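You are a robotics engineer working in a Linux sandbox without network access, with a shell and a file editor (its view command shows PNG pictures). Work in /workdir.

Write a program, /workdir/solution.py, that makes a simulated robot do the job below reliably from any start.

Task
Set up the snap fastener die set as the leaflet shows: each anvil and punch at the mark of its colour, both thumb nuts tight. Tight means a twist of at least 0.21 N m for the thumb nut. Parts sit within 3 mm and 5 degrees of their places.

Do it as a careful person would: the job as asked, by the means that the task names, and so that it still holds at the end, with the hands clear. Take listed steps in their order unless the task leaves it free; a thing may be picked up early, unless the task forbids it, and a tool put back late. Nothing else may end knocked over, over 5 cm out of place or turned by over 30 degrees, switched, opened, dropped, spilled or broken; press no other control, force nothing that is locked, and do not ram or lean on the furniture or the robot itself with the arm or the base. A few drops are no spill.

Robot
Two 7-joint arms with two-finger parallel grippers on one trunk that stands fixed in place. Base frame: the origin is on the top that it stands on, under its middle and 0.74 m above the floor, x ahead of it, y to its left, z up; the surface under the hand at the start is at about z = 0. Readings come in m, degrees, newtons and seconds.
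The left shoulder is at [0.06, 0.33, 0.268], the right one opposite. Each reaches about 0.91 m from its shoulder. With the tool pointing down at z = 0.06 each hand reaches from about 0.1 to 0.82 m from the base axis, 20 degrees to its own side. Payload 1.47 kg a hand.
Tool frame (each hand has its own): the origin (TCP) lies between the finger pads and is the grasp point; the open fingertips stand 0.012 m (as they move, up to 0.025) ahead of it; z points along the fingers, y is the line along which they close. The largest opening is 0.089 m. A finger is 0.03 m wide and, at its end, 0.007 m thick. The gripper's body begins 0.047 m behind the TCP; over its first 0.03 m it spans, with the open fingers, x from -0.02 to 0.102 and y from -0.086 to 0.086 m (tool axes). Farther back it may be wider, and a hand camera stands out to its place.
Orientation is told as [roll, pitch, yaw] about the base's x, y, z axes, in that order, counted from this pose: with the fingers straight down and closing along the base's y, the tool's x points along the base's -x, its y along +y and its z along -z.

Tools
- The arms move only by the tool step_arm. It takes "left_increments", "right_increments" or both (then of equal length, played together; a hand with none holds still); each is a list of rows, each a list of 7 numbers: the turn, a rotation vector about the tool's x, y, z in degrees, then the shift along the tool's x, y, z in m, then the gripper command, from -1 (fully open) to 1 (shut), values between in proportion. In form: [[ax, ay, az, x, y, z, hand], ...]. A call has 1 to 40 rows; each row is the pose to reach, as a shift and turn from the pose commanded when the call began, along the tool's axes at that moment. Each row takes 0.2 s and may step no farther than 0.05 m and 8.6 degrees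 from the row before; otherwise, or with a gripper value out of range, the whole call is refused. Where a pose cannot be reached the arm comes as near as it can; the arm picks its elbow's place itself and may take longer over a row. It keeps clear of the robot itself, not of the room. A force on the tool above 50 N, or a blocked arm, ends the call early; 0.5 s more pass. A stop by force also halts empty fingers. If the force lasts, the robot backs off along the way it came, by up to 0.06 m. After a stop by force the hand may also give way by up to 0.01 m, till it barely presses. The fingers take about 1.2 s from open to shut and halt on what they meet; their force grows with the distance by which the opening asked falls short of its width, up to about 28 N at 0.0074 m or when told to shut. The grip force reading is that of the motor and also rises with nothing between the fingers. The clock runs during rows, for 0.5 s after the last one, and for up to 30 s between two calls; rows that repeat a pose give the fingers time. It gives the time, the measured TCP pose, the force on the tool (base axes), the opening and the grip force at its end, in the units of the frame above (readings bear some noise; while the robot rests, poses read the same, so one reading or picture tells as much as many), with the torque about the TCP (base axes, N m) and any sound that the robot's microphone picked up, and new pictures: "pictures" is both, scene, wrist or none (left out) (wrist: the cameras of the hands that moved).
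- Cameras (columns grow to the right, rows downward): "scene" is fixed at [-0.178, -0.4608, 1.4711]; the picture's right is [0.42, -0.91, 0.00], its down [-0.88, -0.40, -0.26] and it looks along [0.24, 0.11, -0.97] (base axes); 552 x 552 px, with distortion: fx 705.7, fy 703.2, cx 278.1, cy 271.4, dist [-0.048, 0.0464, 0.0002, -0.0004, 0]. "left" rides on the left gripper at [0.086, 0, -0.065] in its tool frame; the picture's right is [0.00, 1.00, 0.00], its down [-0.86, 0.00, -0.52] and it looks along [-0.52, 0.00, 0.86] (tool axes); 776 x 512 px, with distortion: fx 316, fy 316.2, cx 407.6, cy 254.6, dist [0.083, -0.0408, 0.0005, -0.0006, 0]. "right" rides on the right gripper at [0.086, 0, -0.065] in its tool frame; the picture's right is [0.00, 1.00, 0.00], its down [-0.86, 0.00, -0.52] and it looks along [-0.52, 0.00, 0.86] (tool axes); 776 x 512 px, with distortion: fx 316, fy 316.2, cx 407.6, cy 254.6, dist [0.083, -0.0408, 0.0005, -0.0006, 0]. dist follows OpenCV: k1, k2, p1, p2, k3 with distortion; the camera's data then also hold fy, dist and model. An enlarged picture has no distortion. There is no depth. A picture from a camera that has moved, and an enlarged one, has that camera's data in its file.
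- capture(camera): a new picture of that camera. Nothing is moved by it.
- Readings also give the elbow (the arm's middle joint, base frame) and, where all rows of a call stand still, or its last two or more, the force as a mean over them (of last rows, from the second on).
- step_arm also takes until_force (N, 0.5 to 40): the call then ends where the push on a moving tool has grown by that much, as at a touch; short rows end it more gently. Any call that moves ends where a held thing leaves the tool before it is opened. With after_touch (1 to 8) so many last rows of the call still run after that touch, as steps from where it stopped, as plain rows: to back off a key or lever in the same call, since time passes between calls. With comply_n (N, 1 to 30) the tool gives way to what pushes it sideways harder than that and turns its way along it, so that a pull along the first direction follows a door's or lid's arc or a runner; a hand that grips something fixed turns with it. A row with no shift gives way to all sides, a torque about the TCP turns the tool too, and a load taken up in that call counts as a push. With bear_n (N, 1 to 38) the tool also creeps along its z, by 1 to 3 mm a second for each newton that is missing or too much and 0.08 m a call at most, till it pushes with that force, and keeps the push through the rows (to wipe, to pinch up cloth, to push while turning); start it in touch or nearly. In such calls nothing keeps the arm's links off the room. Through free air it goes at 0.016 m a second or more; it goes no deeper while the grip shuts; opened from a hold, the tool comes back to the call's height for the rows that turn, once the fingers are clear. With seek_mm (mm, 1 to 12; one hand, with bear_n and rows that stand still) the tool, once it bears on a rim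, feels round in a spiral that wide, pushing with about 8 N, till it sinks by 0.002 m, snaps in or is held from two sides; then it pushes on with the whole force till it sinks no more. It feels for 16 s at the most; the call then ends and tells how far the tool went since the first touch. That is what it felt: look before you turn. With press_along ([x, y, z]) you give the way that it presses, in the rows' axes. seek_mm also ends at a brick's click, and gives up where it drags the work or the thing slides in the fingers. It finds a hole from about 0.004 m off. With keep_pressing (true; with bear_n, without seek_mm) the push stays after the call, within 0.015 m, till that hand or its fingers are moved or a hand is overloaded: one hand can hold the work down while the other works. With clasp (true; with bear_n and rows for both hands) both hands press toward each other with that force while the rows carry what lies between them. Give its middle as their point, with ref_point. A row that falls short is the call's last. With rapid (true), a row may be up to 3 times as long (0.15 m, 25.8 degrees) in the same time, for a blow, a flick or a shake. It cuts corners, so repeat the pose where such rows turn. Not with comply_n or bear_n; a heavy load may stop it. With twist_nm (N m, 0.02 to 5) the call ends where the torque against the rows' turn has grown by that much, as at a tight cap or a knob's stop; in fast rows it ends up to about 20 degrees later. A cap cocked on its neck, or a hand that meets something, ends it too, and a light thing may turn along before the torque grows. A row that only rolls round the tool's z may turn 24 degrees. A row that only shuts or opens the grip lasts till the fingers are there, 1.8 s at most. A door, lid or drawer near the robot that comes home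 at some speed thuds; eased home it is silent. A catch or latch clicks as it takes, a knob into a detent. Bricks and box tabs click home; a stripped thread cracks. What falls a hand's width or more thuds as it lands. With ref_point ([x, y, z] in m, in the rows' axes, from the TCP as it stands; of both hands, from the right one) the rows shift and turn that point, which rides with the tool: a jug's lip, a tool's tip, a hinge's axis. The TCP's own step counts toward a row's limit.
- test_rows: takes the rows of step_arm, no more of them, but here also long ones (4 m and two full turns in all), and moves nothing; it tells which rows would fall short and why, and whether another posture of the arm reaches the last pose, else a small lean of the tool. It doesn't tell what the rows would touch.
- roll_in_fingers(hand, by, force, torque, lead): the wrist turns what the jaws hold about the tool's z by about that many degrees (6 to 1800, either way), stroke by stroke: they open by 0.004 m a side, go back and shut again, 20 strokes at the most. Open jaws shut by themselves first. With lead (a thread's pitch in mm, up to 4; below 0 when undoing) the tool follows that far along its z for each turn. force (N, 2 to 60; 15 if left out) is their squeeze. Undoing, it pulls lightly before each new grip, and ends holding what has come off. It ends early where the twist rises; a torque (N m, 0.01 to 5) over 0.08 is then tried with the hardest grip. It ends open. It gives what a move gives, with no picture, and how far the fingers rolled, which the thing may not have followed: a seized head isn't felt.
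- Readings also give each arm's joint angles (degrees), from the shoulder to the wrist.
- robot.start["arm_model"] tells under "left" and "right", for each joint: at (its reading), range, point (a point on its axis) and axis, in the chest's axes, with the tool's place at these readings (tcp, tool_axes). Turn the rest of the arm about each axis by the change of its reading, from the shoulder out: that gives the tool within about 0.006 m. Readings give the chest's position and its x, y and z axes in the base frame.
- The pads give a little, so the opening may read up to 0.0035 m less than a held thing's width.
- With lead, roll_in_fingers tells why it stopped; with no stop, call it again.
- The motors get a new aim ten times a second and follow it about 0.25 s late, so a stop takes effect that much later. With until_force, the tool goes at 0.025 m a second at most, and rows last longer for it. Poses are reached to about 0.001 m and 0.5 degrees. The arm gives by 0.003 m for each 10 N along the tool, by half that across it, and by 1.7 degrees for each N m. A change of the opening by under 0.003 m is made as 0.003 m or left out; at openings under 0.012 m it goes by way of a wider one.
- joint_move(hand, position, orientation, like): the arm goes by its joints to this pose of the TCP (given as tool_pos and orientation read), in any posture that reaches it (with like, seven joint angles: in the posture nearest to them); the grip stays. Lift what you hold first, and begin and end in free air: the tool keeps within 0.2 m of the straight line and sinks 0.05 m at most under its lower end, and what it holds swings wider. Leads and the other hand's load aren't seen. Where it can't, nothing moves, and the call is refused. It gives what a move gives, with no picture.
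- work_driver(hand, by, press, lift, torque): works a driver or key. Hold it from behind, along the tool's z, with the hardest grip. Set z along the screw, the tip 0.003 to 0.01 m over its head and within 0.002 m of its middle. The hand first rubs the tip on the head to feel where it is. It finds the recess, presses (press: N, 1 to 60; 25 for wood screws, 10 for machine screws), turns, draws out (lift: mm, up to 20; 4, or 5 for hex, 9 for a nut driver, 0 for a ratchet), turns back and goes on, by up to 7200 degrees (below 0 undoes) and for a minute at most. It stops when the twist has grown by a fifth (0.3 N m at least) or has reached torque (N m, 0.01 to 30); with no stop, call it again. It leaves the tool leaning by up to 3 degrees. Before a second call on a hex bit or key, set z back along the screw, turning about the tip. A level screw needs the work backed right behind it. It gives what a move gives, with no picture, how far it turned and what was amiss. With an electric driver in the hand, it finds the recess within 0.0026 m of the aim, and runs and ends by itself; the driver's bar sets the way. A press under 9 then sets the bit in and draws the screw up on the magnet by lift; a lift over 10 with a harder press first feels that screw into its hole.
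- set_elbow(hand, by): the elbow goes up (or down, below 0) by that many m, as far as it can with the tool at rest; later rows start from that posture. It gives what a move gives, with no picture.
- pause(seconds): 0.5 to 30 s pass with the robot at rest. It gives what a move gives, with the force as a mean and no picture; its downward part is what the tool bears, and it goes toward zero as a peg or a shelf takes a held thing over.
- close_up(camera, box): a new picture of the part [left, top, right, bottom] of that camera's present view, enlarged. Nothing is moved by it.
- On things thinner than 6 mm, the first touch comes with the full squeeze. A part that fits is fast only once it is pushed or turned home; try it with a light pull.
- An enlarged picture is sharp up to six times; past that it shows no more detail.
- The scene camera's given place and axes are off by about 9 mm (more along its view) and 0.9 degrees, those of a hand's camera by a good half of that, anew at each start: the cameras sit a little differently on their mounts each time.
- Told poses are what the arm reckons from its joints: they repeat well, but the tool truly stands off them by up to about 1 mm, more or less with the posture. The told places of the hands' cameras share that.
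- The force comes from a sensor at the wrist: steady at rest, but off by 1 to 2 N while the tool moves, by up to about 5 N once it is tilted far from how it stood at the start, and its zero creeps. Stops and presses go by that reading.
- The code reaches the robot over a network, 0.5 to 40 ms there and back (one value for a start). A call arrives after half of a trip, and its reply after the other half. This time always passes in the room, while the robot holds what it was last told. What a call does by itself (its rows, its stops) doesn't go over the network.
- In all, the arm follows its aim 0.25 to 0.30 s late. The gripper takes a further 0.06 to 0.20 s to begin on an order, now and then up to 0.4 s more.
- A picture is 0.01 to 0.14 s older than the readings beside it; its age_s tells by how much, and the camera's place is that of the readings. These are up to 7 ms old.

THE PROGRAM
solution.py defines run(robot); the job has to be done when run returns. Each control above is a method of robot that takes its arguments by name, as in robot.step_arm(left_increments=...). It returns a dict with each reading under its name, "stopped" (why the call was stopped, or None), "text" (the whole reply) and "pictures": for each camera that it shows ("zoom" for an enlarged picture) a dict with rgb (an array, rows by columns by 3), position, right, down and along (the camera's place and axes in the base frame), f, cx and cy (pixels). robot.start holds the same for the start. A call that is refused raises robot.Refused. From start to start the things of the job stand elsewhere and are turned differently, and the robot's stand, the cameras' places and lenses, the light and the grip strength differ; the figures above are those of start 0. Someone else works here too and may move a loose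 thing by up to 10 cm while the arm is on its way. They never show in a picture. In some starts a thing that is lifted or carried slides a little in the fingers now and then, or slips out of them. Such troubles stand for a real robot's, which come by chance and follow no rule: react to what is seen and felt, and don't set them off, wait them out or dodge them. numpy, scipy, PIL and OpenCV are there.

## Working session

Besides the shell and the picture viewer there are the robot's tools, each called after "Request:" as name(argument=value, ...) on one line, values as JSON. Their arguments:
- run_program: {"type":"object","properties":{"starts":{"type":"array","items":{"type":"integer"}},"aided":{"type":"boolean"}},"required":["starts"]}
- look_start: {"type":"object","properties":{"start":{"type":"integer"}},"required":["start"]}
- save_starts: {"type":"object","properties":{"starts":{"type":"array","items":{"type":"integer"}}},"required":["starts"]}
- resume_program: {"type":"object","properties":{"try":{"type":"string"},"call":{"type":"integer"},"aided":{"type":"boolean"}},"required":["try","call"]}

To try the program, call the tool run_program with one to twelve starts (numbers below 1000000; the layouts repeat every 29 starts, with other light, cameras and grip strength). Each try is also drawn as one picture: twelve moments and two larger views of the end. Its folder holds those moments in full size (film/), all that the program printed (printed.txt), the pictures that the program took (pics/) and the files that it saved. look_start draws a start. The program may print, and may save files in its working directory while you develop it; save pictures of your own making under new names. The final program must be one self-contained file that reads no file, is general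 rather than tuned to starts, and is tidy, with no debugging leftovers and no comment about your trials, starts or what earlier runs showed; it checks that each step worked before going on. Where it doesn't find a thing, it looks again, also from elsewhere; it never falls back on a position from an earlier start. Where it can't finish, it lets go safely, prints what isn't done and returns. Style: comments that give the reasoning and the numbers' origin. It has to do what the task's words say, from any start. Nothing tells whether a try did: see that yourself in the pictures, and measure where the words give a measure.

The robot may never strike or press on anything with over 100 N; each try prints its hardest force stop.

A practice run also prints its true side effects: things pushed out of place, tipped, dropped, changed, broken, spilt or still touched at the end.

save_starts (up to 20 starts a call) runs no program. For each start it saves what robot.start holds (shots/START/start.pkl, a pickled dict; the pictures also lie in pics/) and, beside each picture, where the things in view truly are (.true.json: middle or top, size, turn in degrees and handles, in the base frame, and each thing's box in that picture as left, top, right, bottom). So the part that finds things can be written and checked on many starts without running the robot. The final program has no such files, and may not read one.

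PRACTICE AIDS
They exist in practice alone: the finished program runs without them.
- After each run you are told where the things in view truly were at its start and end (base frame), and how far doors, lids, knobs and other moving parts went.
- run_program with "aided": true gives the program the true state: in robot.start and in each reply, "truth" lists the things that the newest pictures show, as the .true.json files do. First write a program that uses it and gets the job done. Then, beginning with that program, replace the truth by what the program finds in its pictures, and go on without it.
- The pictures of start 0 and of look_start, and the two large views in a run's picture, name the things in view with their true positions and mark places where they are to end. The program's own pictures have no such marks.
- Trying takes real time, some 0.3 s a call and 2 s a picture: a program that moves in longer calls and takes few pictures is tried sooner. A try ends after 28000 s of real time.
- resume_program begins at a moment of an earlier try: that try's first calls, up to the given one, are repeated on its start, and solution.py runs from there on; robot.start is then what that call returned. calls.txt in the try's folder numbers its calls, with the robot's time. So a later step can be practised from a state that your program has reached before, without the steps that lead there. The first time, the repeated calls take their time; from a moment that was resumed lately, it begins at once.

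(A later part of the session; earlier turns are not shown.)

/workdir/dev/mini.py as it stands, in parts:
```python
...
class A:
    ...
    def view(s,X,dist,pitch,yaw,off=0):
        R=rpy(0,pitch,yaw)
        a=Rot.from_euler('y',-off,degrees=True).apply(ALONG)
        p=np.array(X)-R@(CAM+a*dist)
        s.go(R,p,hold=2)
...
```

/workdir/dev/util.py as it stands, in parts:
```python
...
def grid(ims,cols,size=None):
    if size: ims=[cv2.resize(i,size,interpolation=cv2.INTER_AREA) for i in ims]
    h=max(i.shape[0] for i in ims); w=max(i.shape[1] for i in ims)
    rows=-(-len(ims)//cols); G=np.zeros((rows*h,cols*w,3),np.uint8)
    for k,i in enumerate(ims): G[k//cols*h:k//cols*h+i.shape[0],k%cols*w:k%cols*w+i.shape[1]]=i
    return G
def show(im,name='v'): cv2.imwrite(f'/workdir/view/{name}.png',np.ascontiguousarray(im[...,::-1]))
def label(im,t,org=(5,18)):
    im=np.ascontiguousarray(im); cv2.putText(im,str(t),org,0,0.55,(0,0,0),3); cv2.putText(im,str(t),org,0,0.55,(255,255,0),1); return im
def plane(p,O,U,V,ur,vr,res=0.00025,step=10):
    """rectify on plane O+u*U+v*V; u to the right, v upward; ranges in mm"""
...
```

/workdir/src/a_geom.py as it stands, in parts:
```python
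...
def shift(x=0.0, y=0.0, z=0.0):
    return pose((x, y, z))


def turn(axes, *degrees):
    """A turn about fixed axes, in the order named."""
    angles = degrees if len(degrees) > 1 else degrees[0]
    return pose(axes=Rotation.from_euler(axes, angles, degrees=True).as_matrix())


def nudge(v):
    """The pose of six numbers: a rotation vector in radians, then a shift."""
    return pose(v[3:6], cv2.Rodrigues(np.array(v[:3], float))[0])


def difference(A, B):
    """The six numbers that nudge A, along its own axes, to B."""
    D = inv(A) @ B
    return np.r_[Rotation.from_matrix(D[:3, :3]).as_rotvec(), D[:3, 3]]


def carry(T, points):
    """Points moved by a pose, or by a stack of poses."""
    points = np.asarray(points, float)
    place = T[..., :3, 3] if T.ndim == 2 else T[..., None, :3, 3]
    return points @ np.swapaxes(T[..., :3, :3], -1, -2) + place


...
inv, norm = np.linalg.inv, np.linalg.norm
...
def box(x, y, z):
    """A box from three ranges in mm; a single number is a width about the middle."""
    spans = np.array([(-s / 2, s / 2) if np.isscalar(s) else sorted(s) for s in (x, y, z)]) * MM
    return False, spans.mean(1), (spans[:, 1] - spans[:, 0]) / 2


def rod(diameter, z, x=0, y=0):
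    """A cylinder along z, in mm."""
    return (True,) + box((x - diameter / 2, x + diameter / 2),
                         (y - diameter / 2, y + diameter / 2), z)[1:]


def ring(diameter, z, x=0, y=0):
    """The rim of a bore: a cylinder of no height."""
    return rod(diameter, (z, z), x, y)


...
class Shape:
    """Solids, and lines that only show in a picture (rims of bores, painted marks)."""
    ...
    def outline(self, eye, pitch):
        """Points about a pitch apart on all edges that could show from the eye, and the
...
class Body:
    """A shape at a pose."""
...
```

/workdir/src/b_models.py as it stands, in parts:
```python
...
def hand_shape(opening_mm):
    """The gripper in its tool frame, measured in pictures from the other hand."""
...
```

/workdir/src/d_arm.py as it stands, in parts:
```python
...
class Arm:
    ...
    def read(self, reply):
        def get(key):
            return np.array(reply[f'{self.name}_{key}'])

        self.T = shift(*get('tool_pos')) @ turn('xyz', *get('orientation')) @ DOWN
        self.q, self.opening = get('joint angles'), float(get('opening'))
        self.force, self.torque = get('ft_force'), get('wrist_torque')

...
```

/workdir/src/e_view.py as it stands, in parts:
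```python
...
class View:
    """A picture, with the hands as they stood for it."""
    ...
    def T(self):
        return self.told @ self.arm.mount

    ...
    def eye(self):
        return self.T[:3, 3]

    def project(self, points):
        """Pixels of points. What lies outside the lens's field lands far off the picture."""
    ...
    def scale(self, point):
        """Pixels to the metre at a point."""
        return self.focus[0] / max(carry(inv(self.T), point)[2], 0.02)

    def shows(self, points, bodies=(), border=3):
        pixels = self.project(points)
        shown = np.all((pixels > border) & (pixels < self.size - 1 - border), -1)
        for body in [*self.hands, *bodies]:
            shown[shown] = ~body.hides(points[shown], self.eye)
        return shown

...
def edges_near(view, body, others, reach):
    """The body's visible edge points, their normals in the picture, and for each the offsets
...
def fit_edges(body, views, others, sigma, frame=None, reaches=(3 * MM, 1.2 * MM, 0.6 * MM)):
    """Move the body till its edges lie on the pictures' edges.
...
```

```bash
cd /workdir/dev; cat > off.py <<'E'
import pickle,glob,json,os,time,types,sys
from util import *
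_src=''.join(open('/workdir/src/'+f).read() for f in sorted(os.listdir('/workdir/src')) if f.endswith('.py'))
open('/tmp/all.py','w').write(_src)
exec(compile(_src,'/tmp/all.py','exec'))
np.set_printoptions(suppress=True,precision=2,linewidth=200)
def load(run,mounts=False):
    run=run if run.startswith('/') else '/workdir/runs/'+run
    meta=pickle.load(open(run+'/views.pkl','rb'))
    arms={h:types.SimpleNamespace(name=h,mount=np.eye(4)) for h in('left','right')}
    files=[f for f in sorted(glob.glob(run+'/pics/*.png'),key=lambda f:int(os.path.basename(f).split('_')[0])) if not os.path.basename(f).startswith('000')]
    out=[];k=0
    for m in meta:
        while k<len(files):
            rgb=cv2.imread(files[k])[...,::-1]; k+=1
            if int(rgb.astype(np.int64).sum())==m['sum']: break
        else: print('missing picture',m['n']); break
        v=View.__new__(View); v.arm=arms[m['hand']]; v.rgb=np.ascontiguousarray(rgb); v.size=np.array(rgb.shape[1::-1])
        for a in('told','focus','centre','lens','tool','tag'): setattr(v,a,m[a])
        v.hands=[Body(hand_shape(round(m['opening']*1e3)),m['tool']),Body(hand_shape(round(m['other_opening']*1e3)),m['other'])]
        v.meta=m; v.file=files[k-1]; out.append(v)
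        if mounts: arms[m['hand']].mount=m['mount']
    return out,arms
def draw(view,bodies,im=None,col=(255,255,0),gamma=0.7,others=(),pitch=None):
    if im is None: im=(255*(view.rgb/255.)**gamma).astype(np.uint8)
    for b in bodies:
        P,_=b.shape.outline(carry(inv(b.T),view.eye),pitch or 5/view.scale(b.T[:3,3])); P=carry(b.T,P)
        P=P[view.shows(P,list(bodies)+list(others))]
        for u in view.project(P): cv2.circle(im,tuple(int(x) for x in np.round(u*8)),6,col,-1,cv2.LINE_AA,3)
    return im
def flip(im): return np.ascontiguousarray(im[::-1,::-1])
def rect(view,T,ur,vr,res=0.0001,step=5):
    p=dict(position=view.eye,right=view.T[:3,0],down=view.T[:3,1],along=view.T[:3,2],f=view.focus[0],fy=view.focus[1],cx=view.centre[0],cy=view.centre[1],dist=view.lens,rgb=view.rgb)
    return plane(p,T[:3,3],T[:3,0],T[:3,1],ur,vr,res,step)
def six(T): 
    d=difference(np.eye(4),T); return np.r_[np.degrees(d[:3]),d[3:]*1e3]
E
python3 - <<'E'
from off import *
V,arms=load('007_start9')
print(len(V))
for h in('left','right'):
    X=np.array([six(turn('y',31.15)@inv(shift(0.086,0,-0.065))@inv(v.tool)@v.told@turn('z',-90)) for v in V if v.arm.name==h])
    print(h,X.mean(0),X.std(0))
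sh=[v for v in V if v.tag=='shoe']
show(grid([label(flip(v.rgb),v.meta['n']) for v in sh],3,(580,384)))
E
```

```text
48
left [ 0.03  0.01  0.01 -0.64 -0.27 -0.63] [0.04 0.04 0.02 0.14 0.13 0.19]
right [ 0.01  0.    0.02  0.47 -0.85  2.1 ] [0.04 0.04 0.04 0.18 0.15 0.15]
```

View /workdir/view/v.png

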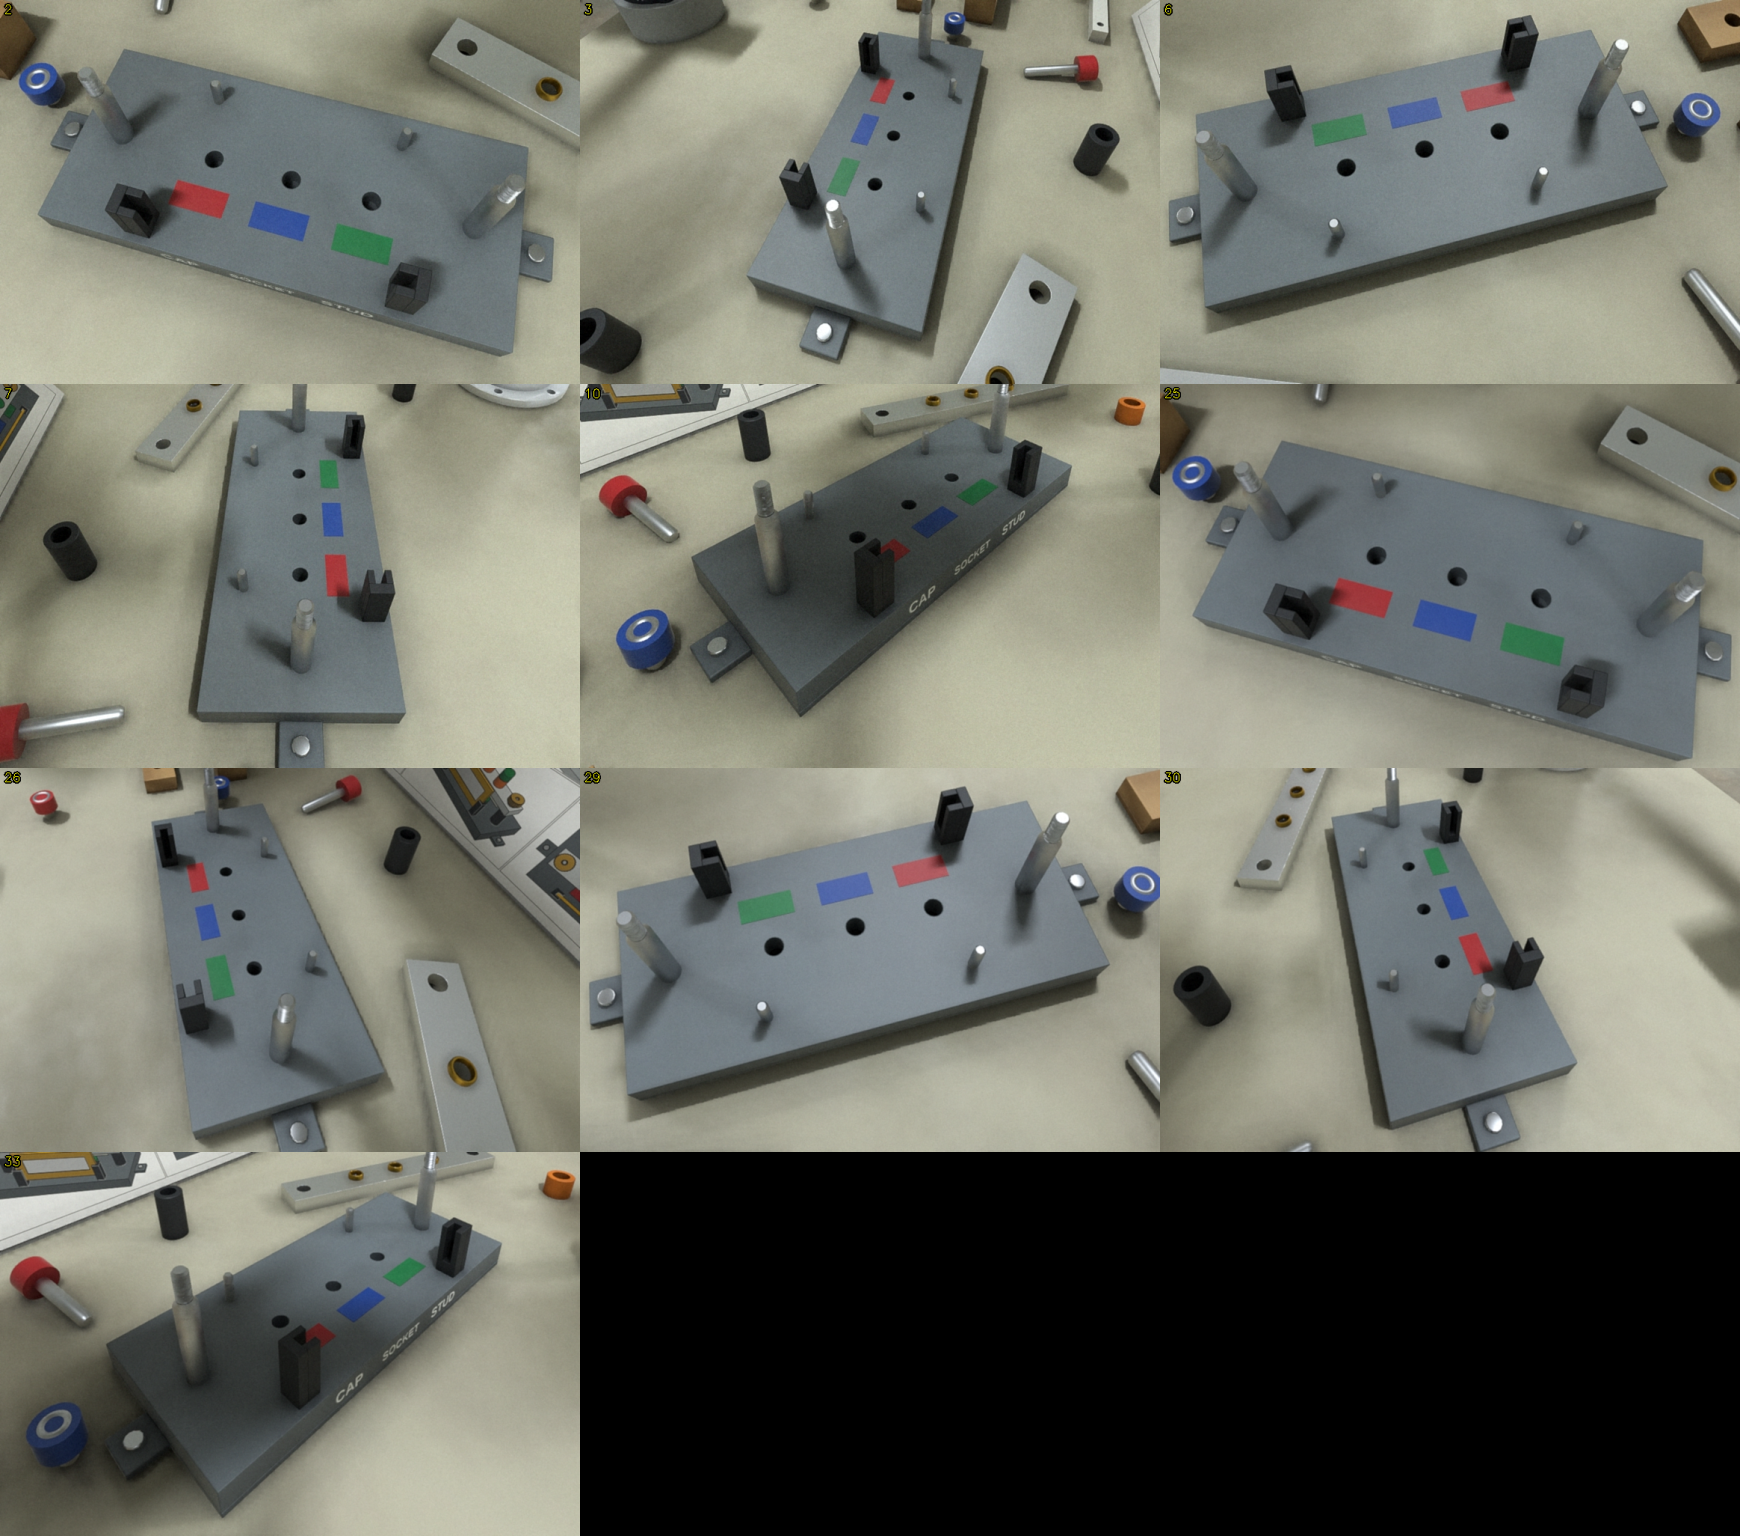

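```bash
cd /workdir/dev; cat > dims.py <<'E'
from off import *
def fit_dims(make,d0,groups,fixed=(),sigma=(3,3,3,10,10,10),reaches=(2e-3,1.2e-3,.8e-3,.6e-3,.5e-3,.5e-3),others=()):
    """groups: list of [views,T]; joint EM on dims and poses"""
    d=dict(d0); keys=[k for k in d if k not in fixed]; nk=len(keys)
    for reach in reaches:
        Js=[];Os=[];Ss=[]
        for gi,(views,T) in enumerate(groups):
            for view in views:
                sh=make(d); scale=view.scale(T[:3,3]); eye=carry(inv(T),view.eye); pitch=max(7/scale,1.2e-3)
                loc,_=sh.outline(eye,pitch); W=carry(T,loc)
                shown=view.shows(W,[Body(sh,T),*others])&(W[:,2]>-2e-3)
                f=edges_near(view,Body(sh,T),others,reach)
                if not f: continue
                pts,px,n,off,st=f
                J=np.zeros((len(pts),nk+6*len(groups)))
                for i,k in enumerate(keys):
                    for e in (1e-4,-1e-4):
                        l2,_=make({**d,k:d[k]+e}).outline(eye,pitch)
                        if len(l2)==len(loc) and np.abs(l2-loc).max()<1e-5:
                            J[:,i]=np.sum((view.project(carry(T,l2)[shown])-px)*n,-1)/scale/(e*1e-3); break
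                for i in range(6):
                    J[:,nk+6*gi+i]=np.sum((view.project(carry(T@nudge(1e-6*np.eye(6)[i]),loc[shown]))-px)*n,-1)/scale/1e-6
                Js.append(J);Os.append(off);Ss.append(st)
        J,O,S=map(np.concatenate,(Js,Os,Ss))
        sg=np.r_[np.full(nk,2e-3),np.tile(np.r_[np.radians(sigma[:3]),np.array(sigma[3:])*1e-3],len(groups))]
        step=np.zeros(J.shape[1])
        for w in np.geomspace(0.6*reach,0.25*reach,8):
            m=O-(J@step)[:,None]; p=S*np.exp(-.5*(m/w)**2); p=p/(p.sum(1,keepdims=True)+.1)/(5*w*w)
            H=J.T@(J*p.sum(1,keepdims=True))+np.diag(sg**-2.); step=np.linalg.solve(H,J.T@np.sum(p*O,1))
        for i,k in enumerate(keys): d[k]+=step[i]*1e3
        for gi,g in enumerate(groups): g[1]=g[1]@nudge(step[nk+6*gi:nk+6*gi+6])
    sd=np.sqrt(np.diag(np.linalg.inv(H)))[:nk]*1e3
    print(' '.join(f'{k}={d[k]:.2f}({s:.2f})' for k,s in zip(keys,sd)))
    return d
def handeye(views,Ts,S0,free=True):
    # Ts: body pose seen with told cameras
    hands=sorted({v.arm.name for v in views})
    def res(x):
        S=nudge(x[-6:]*([0,0,1,1,1,1 if free else 0]))@np.eye(4); S=shift(*S0)@S; r=[]
        for v,T in zip(views,Ts):
            M=nudge(x[6*hands.index(v.arm.name):][:6])
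            seen=v.told@M@inv(v.T)@T
            r.append(difference(S,seen)/np.r_[[np.radians(.15)]*3,[5e-4]*3])
        return np.r_[np.concatenate(r),x[-6:-4]*100,x[-1]*1e-3]
    s=least_squares(res,np.zeros(6*len(hands)+6),x_scale=1e-3)
    x=s.x
    for i,h in enumerate(hands): print(h,six(nudge(x[6*i:6*i+6])))
    print('shoe',six(shift(*S0)@nudge(x[-6:])))
    print((res(x)[:-3].reshape(-1,6)*[.15,.15,.15,.5,.5,.5]))
    for v in views: v.arm.mount=nudge(x[6*hands.index(v.arm.name):][:6])
    return shift(*S0)@nudge(x[-6:]*[0,0,1,1,1,1])
def markpx(v):
    hsv=cv2.cvtColor(cv2.GaussianBlur(v.rgb,(0,0),1.5),cv2.COLOR_RGB2HSV); out=[]
    for (a,b),y in (((170,8),.045),((100,125),0),((55,85),-.045)):
        h=hsv[...,0]; m=(((h>=a)|(h<=b)) if a>b else (h>=a)&(h<=b))&(hsv[...,1]>90)
        n,l,st,c=cv2.connectedComponentsWithStats(m.astype(np.uint8))
        c=c[1:][st[1:,4]>150]; out.append(c)
    return out
def shoe_make(d):
    H=d['H']; s=[box(d['D'],d['W'],(0,H))]; l=[]
    for y in(-1,0,1):
        l+=[ring(d['hole'],H,0,y*d['pitch']),box((d['m0'],d['m1']),(y*d['pitch']-d['mw']/2,y*d['pitch']+d['mw']/2),(H+d['mz'],H+d['mz']))]
    for y in(-1,1):
        s+=[rod(d['pil'],(H,d['pilz']),0,y*d['pily']),rod(d['stud'],(d['pilz'],d['studz']),0,y*d['pily']),rod(d['pin'],(H,d['pinz']),d['pinx'],y*d['piny']),
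            box((d['p0'],d['p1']),(y*d['py0'],y*d['py1']),(H,d['pz'])),box((d['p2'],d['p3']),(y*d['py0'],y*d['py1']),(H,d['pz'])),box((d['p0'],d['p3']),(y*d['py1'],y*d['py2']),(H,d['pz'])),
            box(d['earw'],(y*d['W']/2,y*d['eary']),(0,d['earz']))]
    return Shape(s,l)
E
python3 - <<'E'
from dims import *
d=dict(H=22,D=110,W=250,hole=10.5,pitch=45,m0=-31,m1=-17,mw=30,mz=0.2,pil=12,pilz=76,pily=100,stud=8,studz=94,pin=6,pinz=42,pinx=38,piny=55,p0=-50,p1=-46,p2=-39,p3=-35,py0=62,py1=71,py2=77,pz=58,earw=25,eary=145,earz=6)
for run,S0 in (('007_start9',(0.305,-0.11,0)),):
    V,arms=load(run); sh=[v for v in V if v.tag=='shoe']
    S=shift(*S0); M=np.array([[-.024,y,.022] for y in(.045,0,-.045)])
    Ts=[]
    for v in sh:
        px=v.project(carry(S,M)); c=[cs[np.argmin(norm(cs-p,axis=1))] for cs,p in zip(markpx(v),px)]
        r=least_squares(lambda x:np.r_[(v.project(carry(S@nudge(x),M))-c).ravel(),x[:3]*100,x[3:]*100],np.zeros(6),x_scale=1e-3)
        sp=shoe_make(d); sp=Shape(sp.solids[:1],sp.lines)
        T,q=fit_edges(Body(sp,S@nudge(r.x)),[v],[],(2,2,2,10,10,10),reaches=(6e-3,3e-3,1.5e-3)); Ts.append(T); print(six(T),round(q,2))
    G=[[[v],T] for v,T in zip(sh,Ts)]
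    d=fit_dims(shoe_make,d,G,fixed=('W',),reaches=(4e-3,3e-3,2e-3,1.2e-3,1e-3,.8e-3,.6e-3))
    show(grid([flip(draw(G[i][0][0],[Body(shoe_make(d),G[i][1])])) for i in (0,2,4,9)],2))
    handeye(sh,[g[1] for g in G],S0)
E
```

```text
[   0.56   -0.05   -0.5   305.21 -103.93  -12.65] 1.0
[ -0.15   0.46  -0.33 288.51 -97.69  -8.97] 0.95
[  -0.53    0.07   -0.48  283.06 -110.05  -12.71] 0.97
[  -0.29   -0.6    -0.34  298.29 -124.2    -9.82] 0.95
[   0.45   -0.01   -0.03  324.16 -141.03  -27.74] 0.0
[   0.26    0.07   -0.17  297.19 -109.19   -4.26] 0.98
[   0.19    0.55   -0.12  296.51 -107.13   -4.41] 0.96
[  -0.2    -0.21   -0.14  293.96 -107.67   -4.55] 0.97
[   0.18   -0.31   -0.1   293.84 -110.19   -4.6 ] 0.93
[   0.29   -0.03   -0.2   310.98 -133.35  -25.93] 0.0
H=23.13(0.79) D=109.92(0.04) hole=9.73(0.05) pitch=45.02(0.04) m0=-31.19(2.00) m1=-17.06(2.00) mw=30.10(2.00) mz=-0.27(2.00) pil=11.91(0.03) pilz=74.43(0.79) pily=100.18(0.03) stud=7.97(0.04) studz=90.44(0.80) pin=4.89(0.05) pinz=43.26(0.80) pinx=35.54(0.04) piny=54.61(0.03) p0=-50.93(0.03) p1=-47.16(0.03) p2=-41.24(0.04) p3=-37.26(0.02) py0=62.29(0.02) py1=71.17(0.03) py2=76.39(0.03) pz=58.93(0.79) earw=23.52(0.08) eary=146.74(0.05) earz=8.27(0.80)
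left [  0.2    3.    -4.36 -10.32  20.06 -26.56]
right [  0.44   2.66  -4.93 -12.81  17.57 -38.87]
shoe [  -0.      0.      5.19  296.33 -111.75   23.83]
[[  0.18   0.38  -0.09   1.79   2.15   3.88]
 [ -0.12  -1.11  -0.21  -0.03  -4.1    3.37]
 [ -0.39  -0.23  -0.07  -4.34   1.41   3.62]
 [  0.28   0.97  -0.18  -0.46   5.56   3.45]
 [ -0.05  -1.53   0.71   4.37  -7.99 -13.93]
 [  0.52   0.4   -0.07   2.5    3.61   3.67]
 [ -0.4   -0.42  -0.13  -2.72  -2.38   2.7 ]
 [ -0.55  -0.17  -0.03  -4.35   2.27   3.3 ]
 [  0.6    0.62  -0.06   0.54   6.62   2.62]
 [ -0.82  -0.75   0.12   2.7   -7.15 -12.68]]
```

View /workdir/view/v.png

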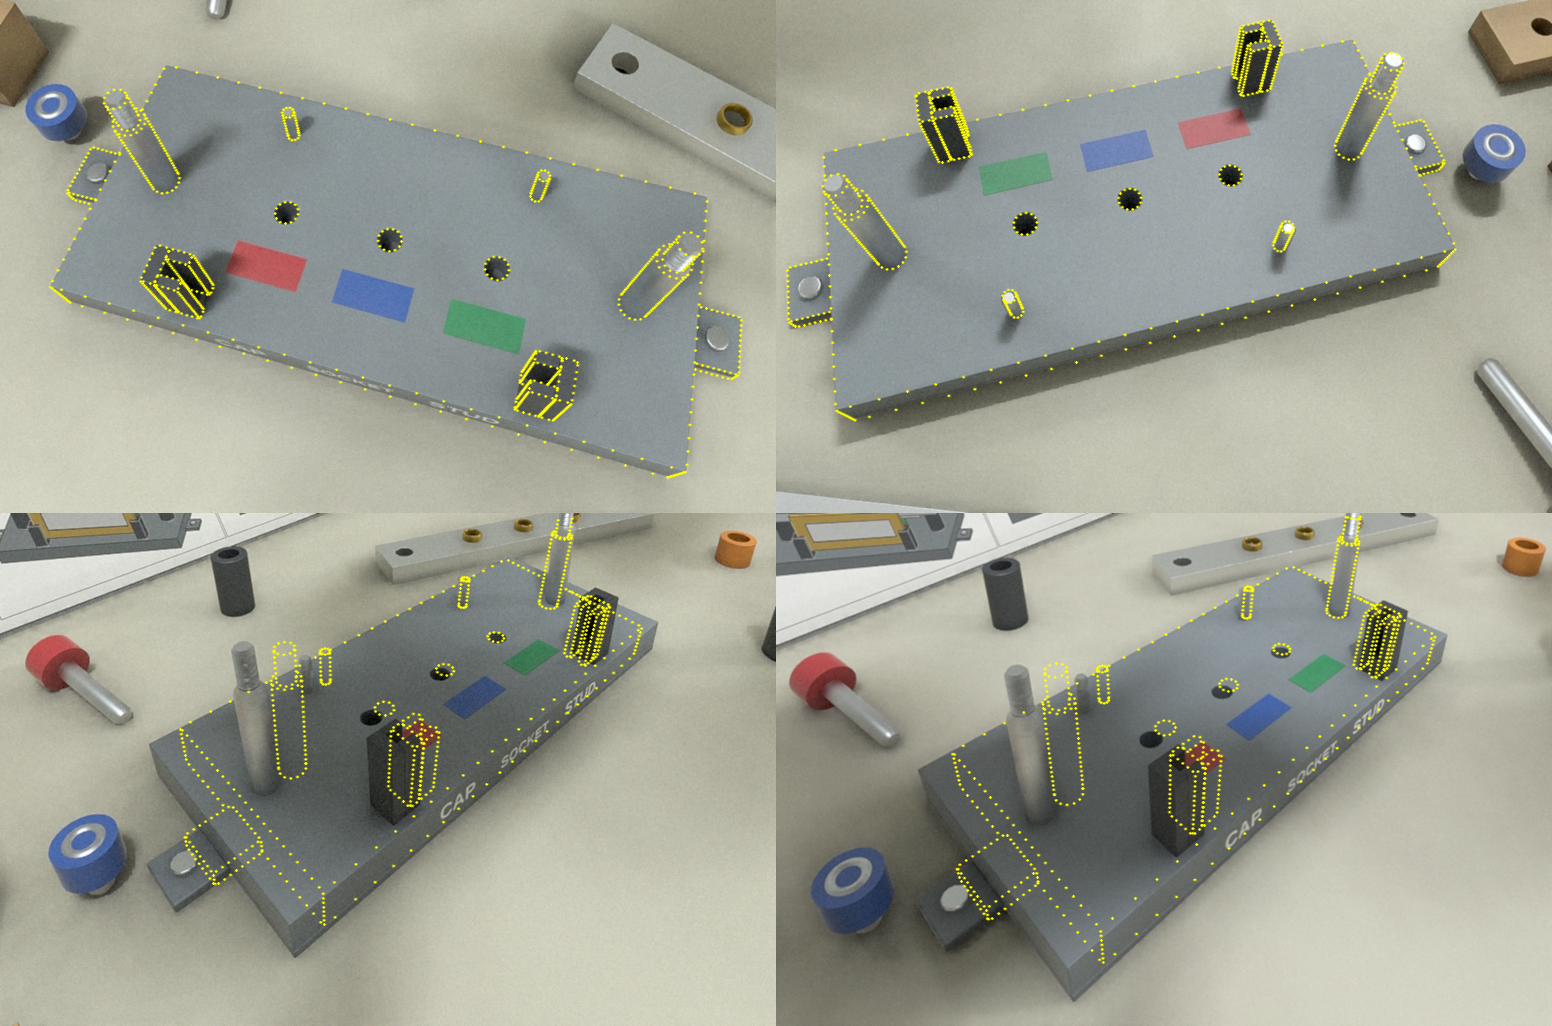

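```bash
cd /workdir; ls; ls src dev runs; wc -l src/*.py dev/*.py; cat dev/build.sh; cat src/a_geom.py src/b_models.py
```

```text
__pycache__
allt.json
dev
pics
runs
shots
solution.py
src
start0
view
dev:
build.sh
collect.py
dims.py
log.py
mini.py
off.py
util.py

runs:
002_start0
003_start9
004_start9
005_start9
006_start0
006_start8
007_start19
007_start9

src:
a_geom.py
b_models.py
c_kin.py
d_arm.py
e_view.py
  192 src/a_geom.py
   26 src/b_models.py
  119 src/c_kin.py
  166 src/d_arm.py
  135 src/e_view.py
   42 dev/collect.py
   67 dev/dims.py
   11 dev/log.py
   31 dev/mini.py
   36 dev/off.py
   50 dev/util.py
  875 total
#!/bin/bash
# usage: build.sh files... -> solution.py
cd /workdir; cat "$@" > solution.py; python3 -m py_compile solution.py
import functools
import itertools

import cv2
import numpy as np
from scipy.optimize import least_squares
from scipy.spatial.transform import Rotation

MM = 0.001


class Trouble(Exception):
    """A step did not work out; the caller looks again and makes another attempt."""


# ---------------------------------------------------------------------------------------------
# Poses are 4 x 4 matrices, in metres.
# ---------------------------------------------------------------------------------------------

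def pose(position=(0, 0, 0), axes=np.eye(3)):
    T = np.eye(4)
    T[:3, :3], T[:3, 3] = axes, position
    return T


def shift(x=0.0, y=0.0, z=0.0):
    return pose((x, y, z))


def turn(axes, *degrees):
    """A turn about fixed axes, in the order named."""
    angles = degrees if len(degrees) > 1 else degrees[0]
    return pose(axes=Rotation.from_euler(axes, angles, degrees=True).as_matrix())


def nudge(v):
    """The pose of six numbers: a rotation vector in radians, then a shift."""
    return pose(v[3:6], cv2.Rodrigues(np.array(v[:3], float))[0])


def difference(A, B):
    """The six numbers that nudge A, along its own axes, to B."""
    D = inv(A) @ B
    return np.r_[Rotation.from_matrix(D[:3, :3]).as_rotvec(), D[:3, 3]]


def carry(T, points):
    """Points moved by a pose, or by a stack of poses."""
    points = np.asarray(points, float)
    place = T[..., :3, 3] if T.ndim == 2 else T[..., None, :3, 3]
    return points @ np.swapaxes(T[..., :3, :3], -1, -2) + place


def unit(v):
    return v / np.maximum(norm(v, axis=-1, keepdims=True), 1e-12)


def angle(a, b):
    return np.degrees(np.arccos(np.clip(np.sum(unit(a) * unit(b), -1), -1, 1)))


def along(axis, position):
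    """A pose at this position with its z along this axis."""
    z = unit(np.asarray(axis, float))
    y = unit(np.cross(z, (1, 0, 0) if abs(z[0]) < 0.9 else (0, 0, 1)))
    return pose(position, np.c_[np.cross(y, z), y, z])


inv, norm = np.linalg.inv, np.linalg.norm
UP = np.array([0.0, 0.0, 1.0])
DOWN = turn('y', 180)           # the tool with its fingers down and all three angles at zero


# ---------------------------------------------------------------------------------------------
# Shapes: upright boxes and cylinders, used alike for seeing and for keeping clear.
# ---------------------------------------------------------------------------------------------

def box(x, y, z):
    """A box from three ranges in mm; a single number is a width about the middle."""
    spans = np.array([(-s / 2, s / 2) if np.isscalar(s) else sorted(s) for s in (x, y, z)]) * MM
    return False, spans.mean(1), (spans[:, 1] - spans[:, 0]) / 2


def rod(diameter, z, x=0, y=0):
    """A cylinder along z, in mm."""
    return (True,) + box((x - diameter / 2, x + diameter / 2),
                         (y - diameter / 2, y + diameter / 2), z)[1:]


def ring(diameter, z, x=0, y=0):
    """The rim of a bore: a cylinder of no height."""
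    return rod(diameter, (z, z), x, y)


def box_distance(offset, half):
    over = np.abs(offset) - half
    return norm(np.maximum(over, 0), axis=-1) + np.minimum(over.max(-1), 0)


class Shape:
    """Solids, and lines that only show in a picture (rims of bores, painted marks)."""

    def __init__(self, solids, lines=()):
        self.solids, self.lines = list(solids), list(lines)
        self.round, self.mid, self.half = (np.array(column) for column in zip(*self.solids))
        self.low, self.high = (self.mid - self.half).min(0), (self.mid + self.half).max(0)

    def distance(self, points):
        """Signed distance from the shape; beyond 8 cm that of its bounding box is enough."""
        result = box_distance(points - (self.low + self.high) / 2, (self.high - self.low) / 2)
        near = result < 0.08
        offset = points[near][:, None] - self.mid
        offset[:, self.round, :2] = norm(offset[:, self.round, :2], axis=-1)[..., None] * (1, 0)
        result[near] = box_distance(offset, self.half).min(-1)
        return result

    def hides(self, points, eye):
        """Which points the solids hide from the eye. They shrink by 0.2 mm for it, so that a
        solid does not hide its own outline."""
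        half = self.half - 0.2 * MM
        start, way = eye - self.mid, (points - eye)[:, None] + 1e-12
        a, b = (-half - start) / way, (half - start) / way
        enter, leave = np.minimum(a, b).max(-1), np.maximum(a, b).min(-1)
        flat = np.sum(way[..., :2] ** 2, -1)
        closest = -np.sum(start[:, :2] * way[..., :2], -1) / flat
        spread = closest ** 2 - (np.sum(start[:, :2] ** 2, -1) - half[:, 0] ** 2) / flat
        spread = np.where(self.round, np.sign(spread) * np.sqrt(np.abs(spread)), np.inf)
        enter, leave = np.maximum(enter, closest - spread), np.minimum(leave, closest + spread)
        return np.any((enter < leave) & (enter < 1) & (leave > 0), -1)

    def outline(self, eye, pitch):
        """Points about a pitch apart on all edges that could show from the eye, and the
        edges' directions there."""
        points, ways = [], []

        def line(a, b):
            count = int(min(norm(b - a) / pitch, 24) + 0.5)
            points.append(a + np.outer((np.arange(count) + 0.5) / max(count, 1), b - a))
            ways.append(np.tile(unit(b - a), (count, 1)))

        for is_round, mid, half in self.solids + self.lines:
            if is_round:
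                count = int(np.clip(2 * np.pi * half[0] / pitch, 10, 60))
                phi = np.linspace(0, 2 * np.pi, count, endpoint=False)
                out = np.c_[np.cos(phi), np.sin(phi), 0 * phi]
                for z in {-half[2], half[2]}:
                    points.append(mid + half[0] * out + z * UP)
                    ways.append(np.cross(UP, out))
                x, y = (eye - mid)[:2]
                for side in (-1, 1):
                    phi = np.arctan2(y, x) + side * np.arccos(min(half[0] / np.hypot(x, y), 1))
                    flank = mid + half[0] * np.array([np.cos(phi), np.sin(phi), 0])
                    line(flank - half[2] * UP, flank + half[2] * UP)
            else:
                corners = set(itertools.product(*[(-h, h) for h in half]))
                for a, b in itertools.combinations(np.array(sorted(corners)), 2):
                    if np.count_nonzero(a - b) == 1:
                        line(mid + a, mid + b)
        return np.vstack(points), np.vstack(ways)

    def skin(self):
        """Points on the surface, for distance checks; closer together on slim solids."""
        points = []
        for is_round, mid, half in self.solids:
            pitch = np.clip(half.min(), 4.5 * MM, 12 * MM)
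            ticks = [np.linspace(-1, 1, int(np.ceil(2 * h / pitch)) + 1) for h in half]
            grid = np.stack(np.meshgrid(*ticks), -1).reshape(-1, 3)
            grid = grid[np.abs(grid).max(1) == 1]
            if is_round:
                grid[:, :2] = unit(grid[:, :2]) * np.abs(grid[:, :2]).max(1, keepdims=True)
            points.append(mid + grid * half)
        return np.vstack(points)


class Body:
    """A shape at a pose."""

    def __init__(self, shape, T):
        self.shape, self.T = shape, T

    def distance(self, points):
        return self.shape.distance(carry(inv(self.T), points))

    def hides(self, points, eye):
        back = inv(self.T)
        return self.shape.hides(carry(back, points), carry(back, eye))


def clearance(bodies, points):
    """Each point's distance from the nearest body or from the table, whose top is z = 0."""
    return functools.reduce(np.minimum, (body.distance(points) for body in bodies), points[..., 2])


@functools.lru_cache(64)
def hand_shape(opening_mm):
    """The gripper in its tool frame, measured in pictures from the other hand."""
    h, tip = opening_mm / 2, fingertip(opening_mm * MM) / MM
    solids = [box(52, 103, (-80, -46)), box(72, 100, (-155, -80)), box((-58, -30), 40, (-118, -78))]
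    for s in (-1, 1):
        solids += [box(32, (s * h, s * (h + 6.5)), (tip - 40, tip)),
                   box(17, (s * (h + 6), s * (h + 13)), (tip - 44, tip - 10)),
                   box(28, (s * (h + 1), s * (h + 14)), (tip - 70, tip - 40)),
                   box(14, (s * (h + 13), s * (h + 24)), (tip - 70, tip - 47)),
                   box(14, (s * (h + 24), s * min(h + 51, 86)), (tip - 88, tip - 58))]
    return Shape(solids + [box((30, 72), 12, (-126, -88)), box((68, 108), 28, (-99, -68))])


def fingertip(opening):
    """How far the fingertips stand ahead of the TCP. They swing on links of 55 mm, from
    12 mm when open to 25 mm at an opening of 18 mm."""
    return np.sqrt(0.055 ** 2 - (opening / 2 - 0.009) ** 2) - 0.030


# The robot's stand: its foot with the plate on it, and the pole that leans backward from there.
STAND = Body(Shape([rod(110, (0, 90)), box((-130, 70), 80, (80, 115)),
                    box((-300, 35), (-150, 150), (400, 900)), box((-150, 35), 110, (100, 400))]),
             pose())
```

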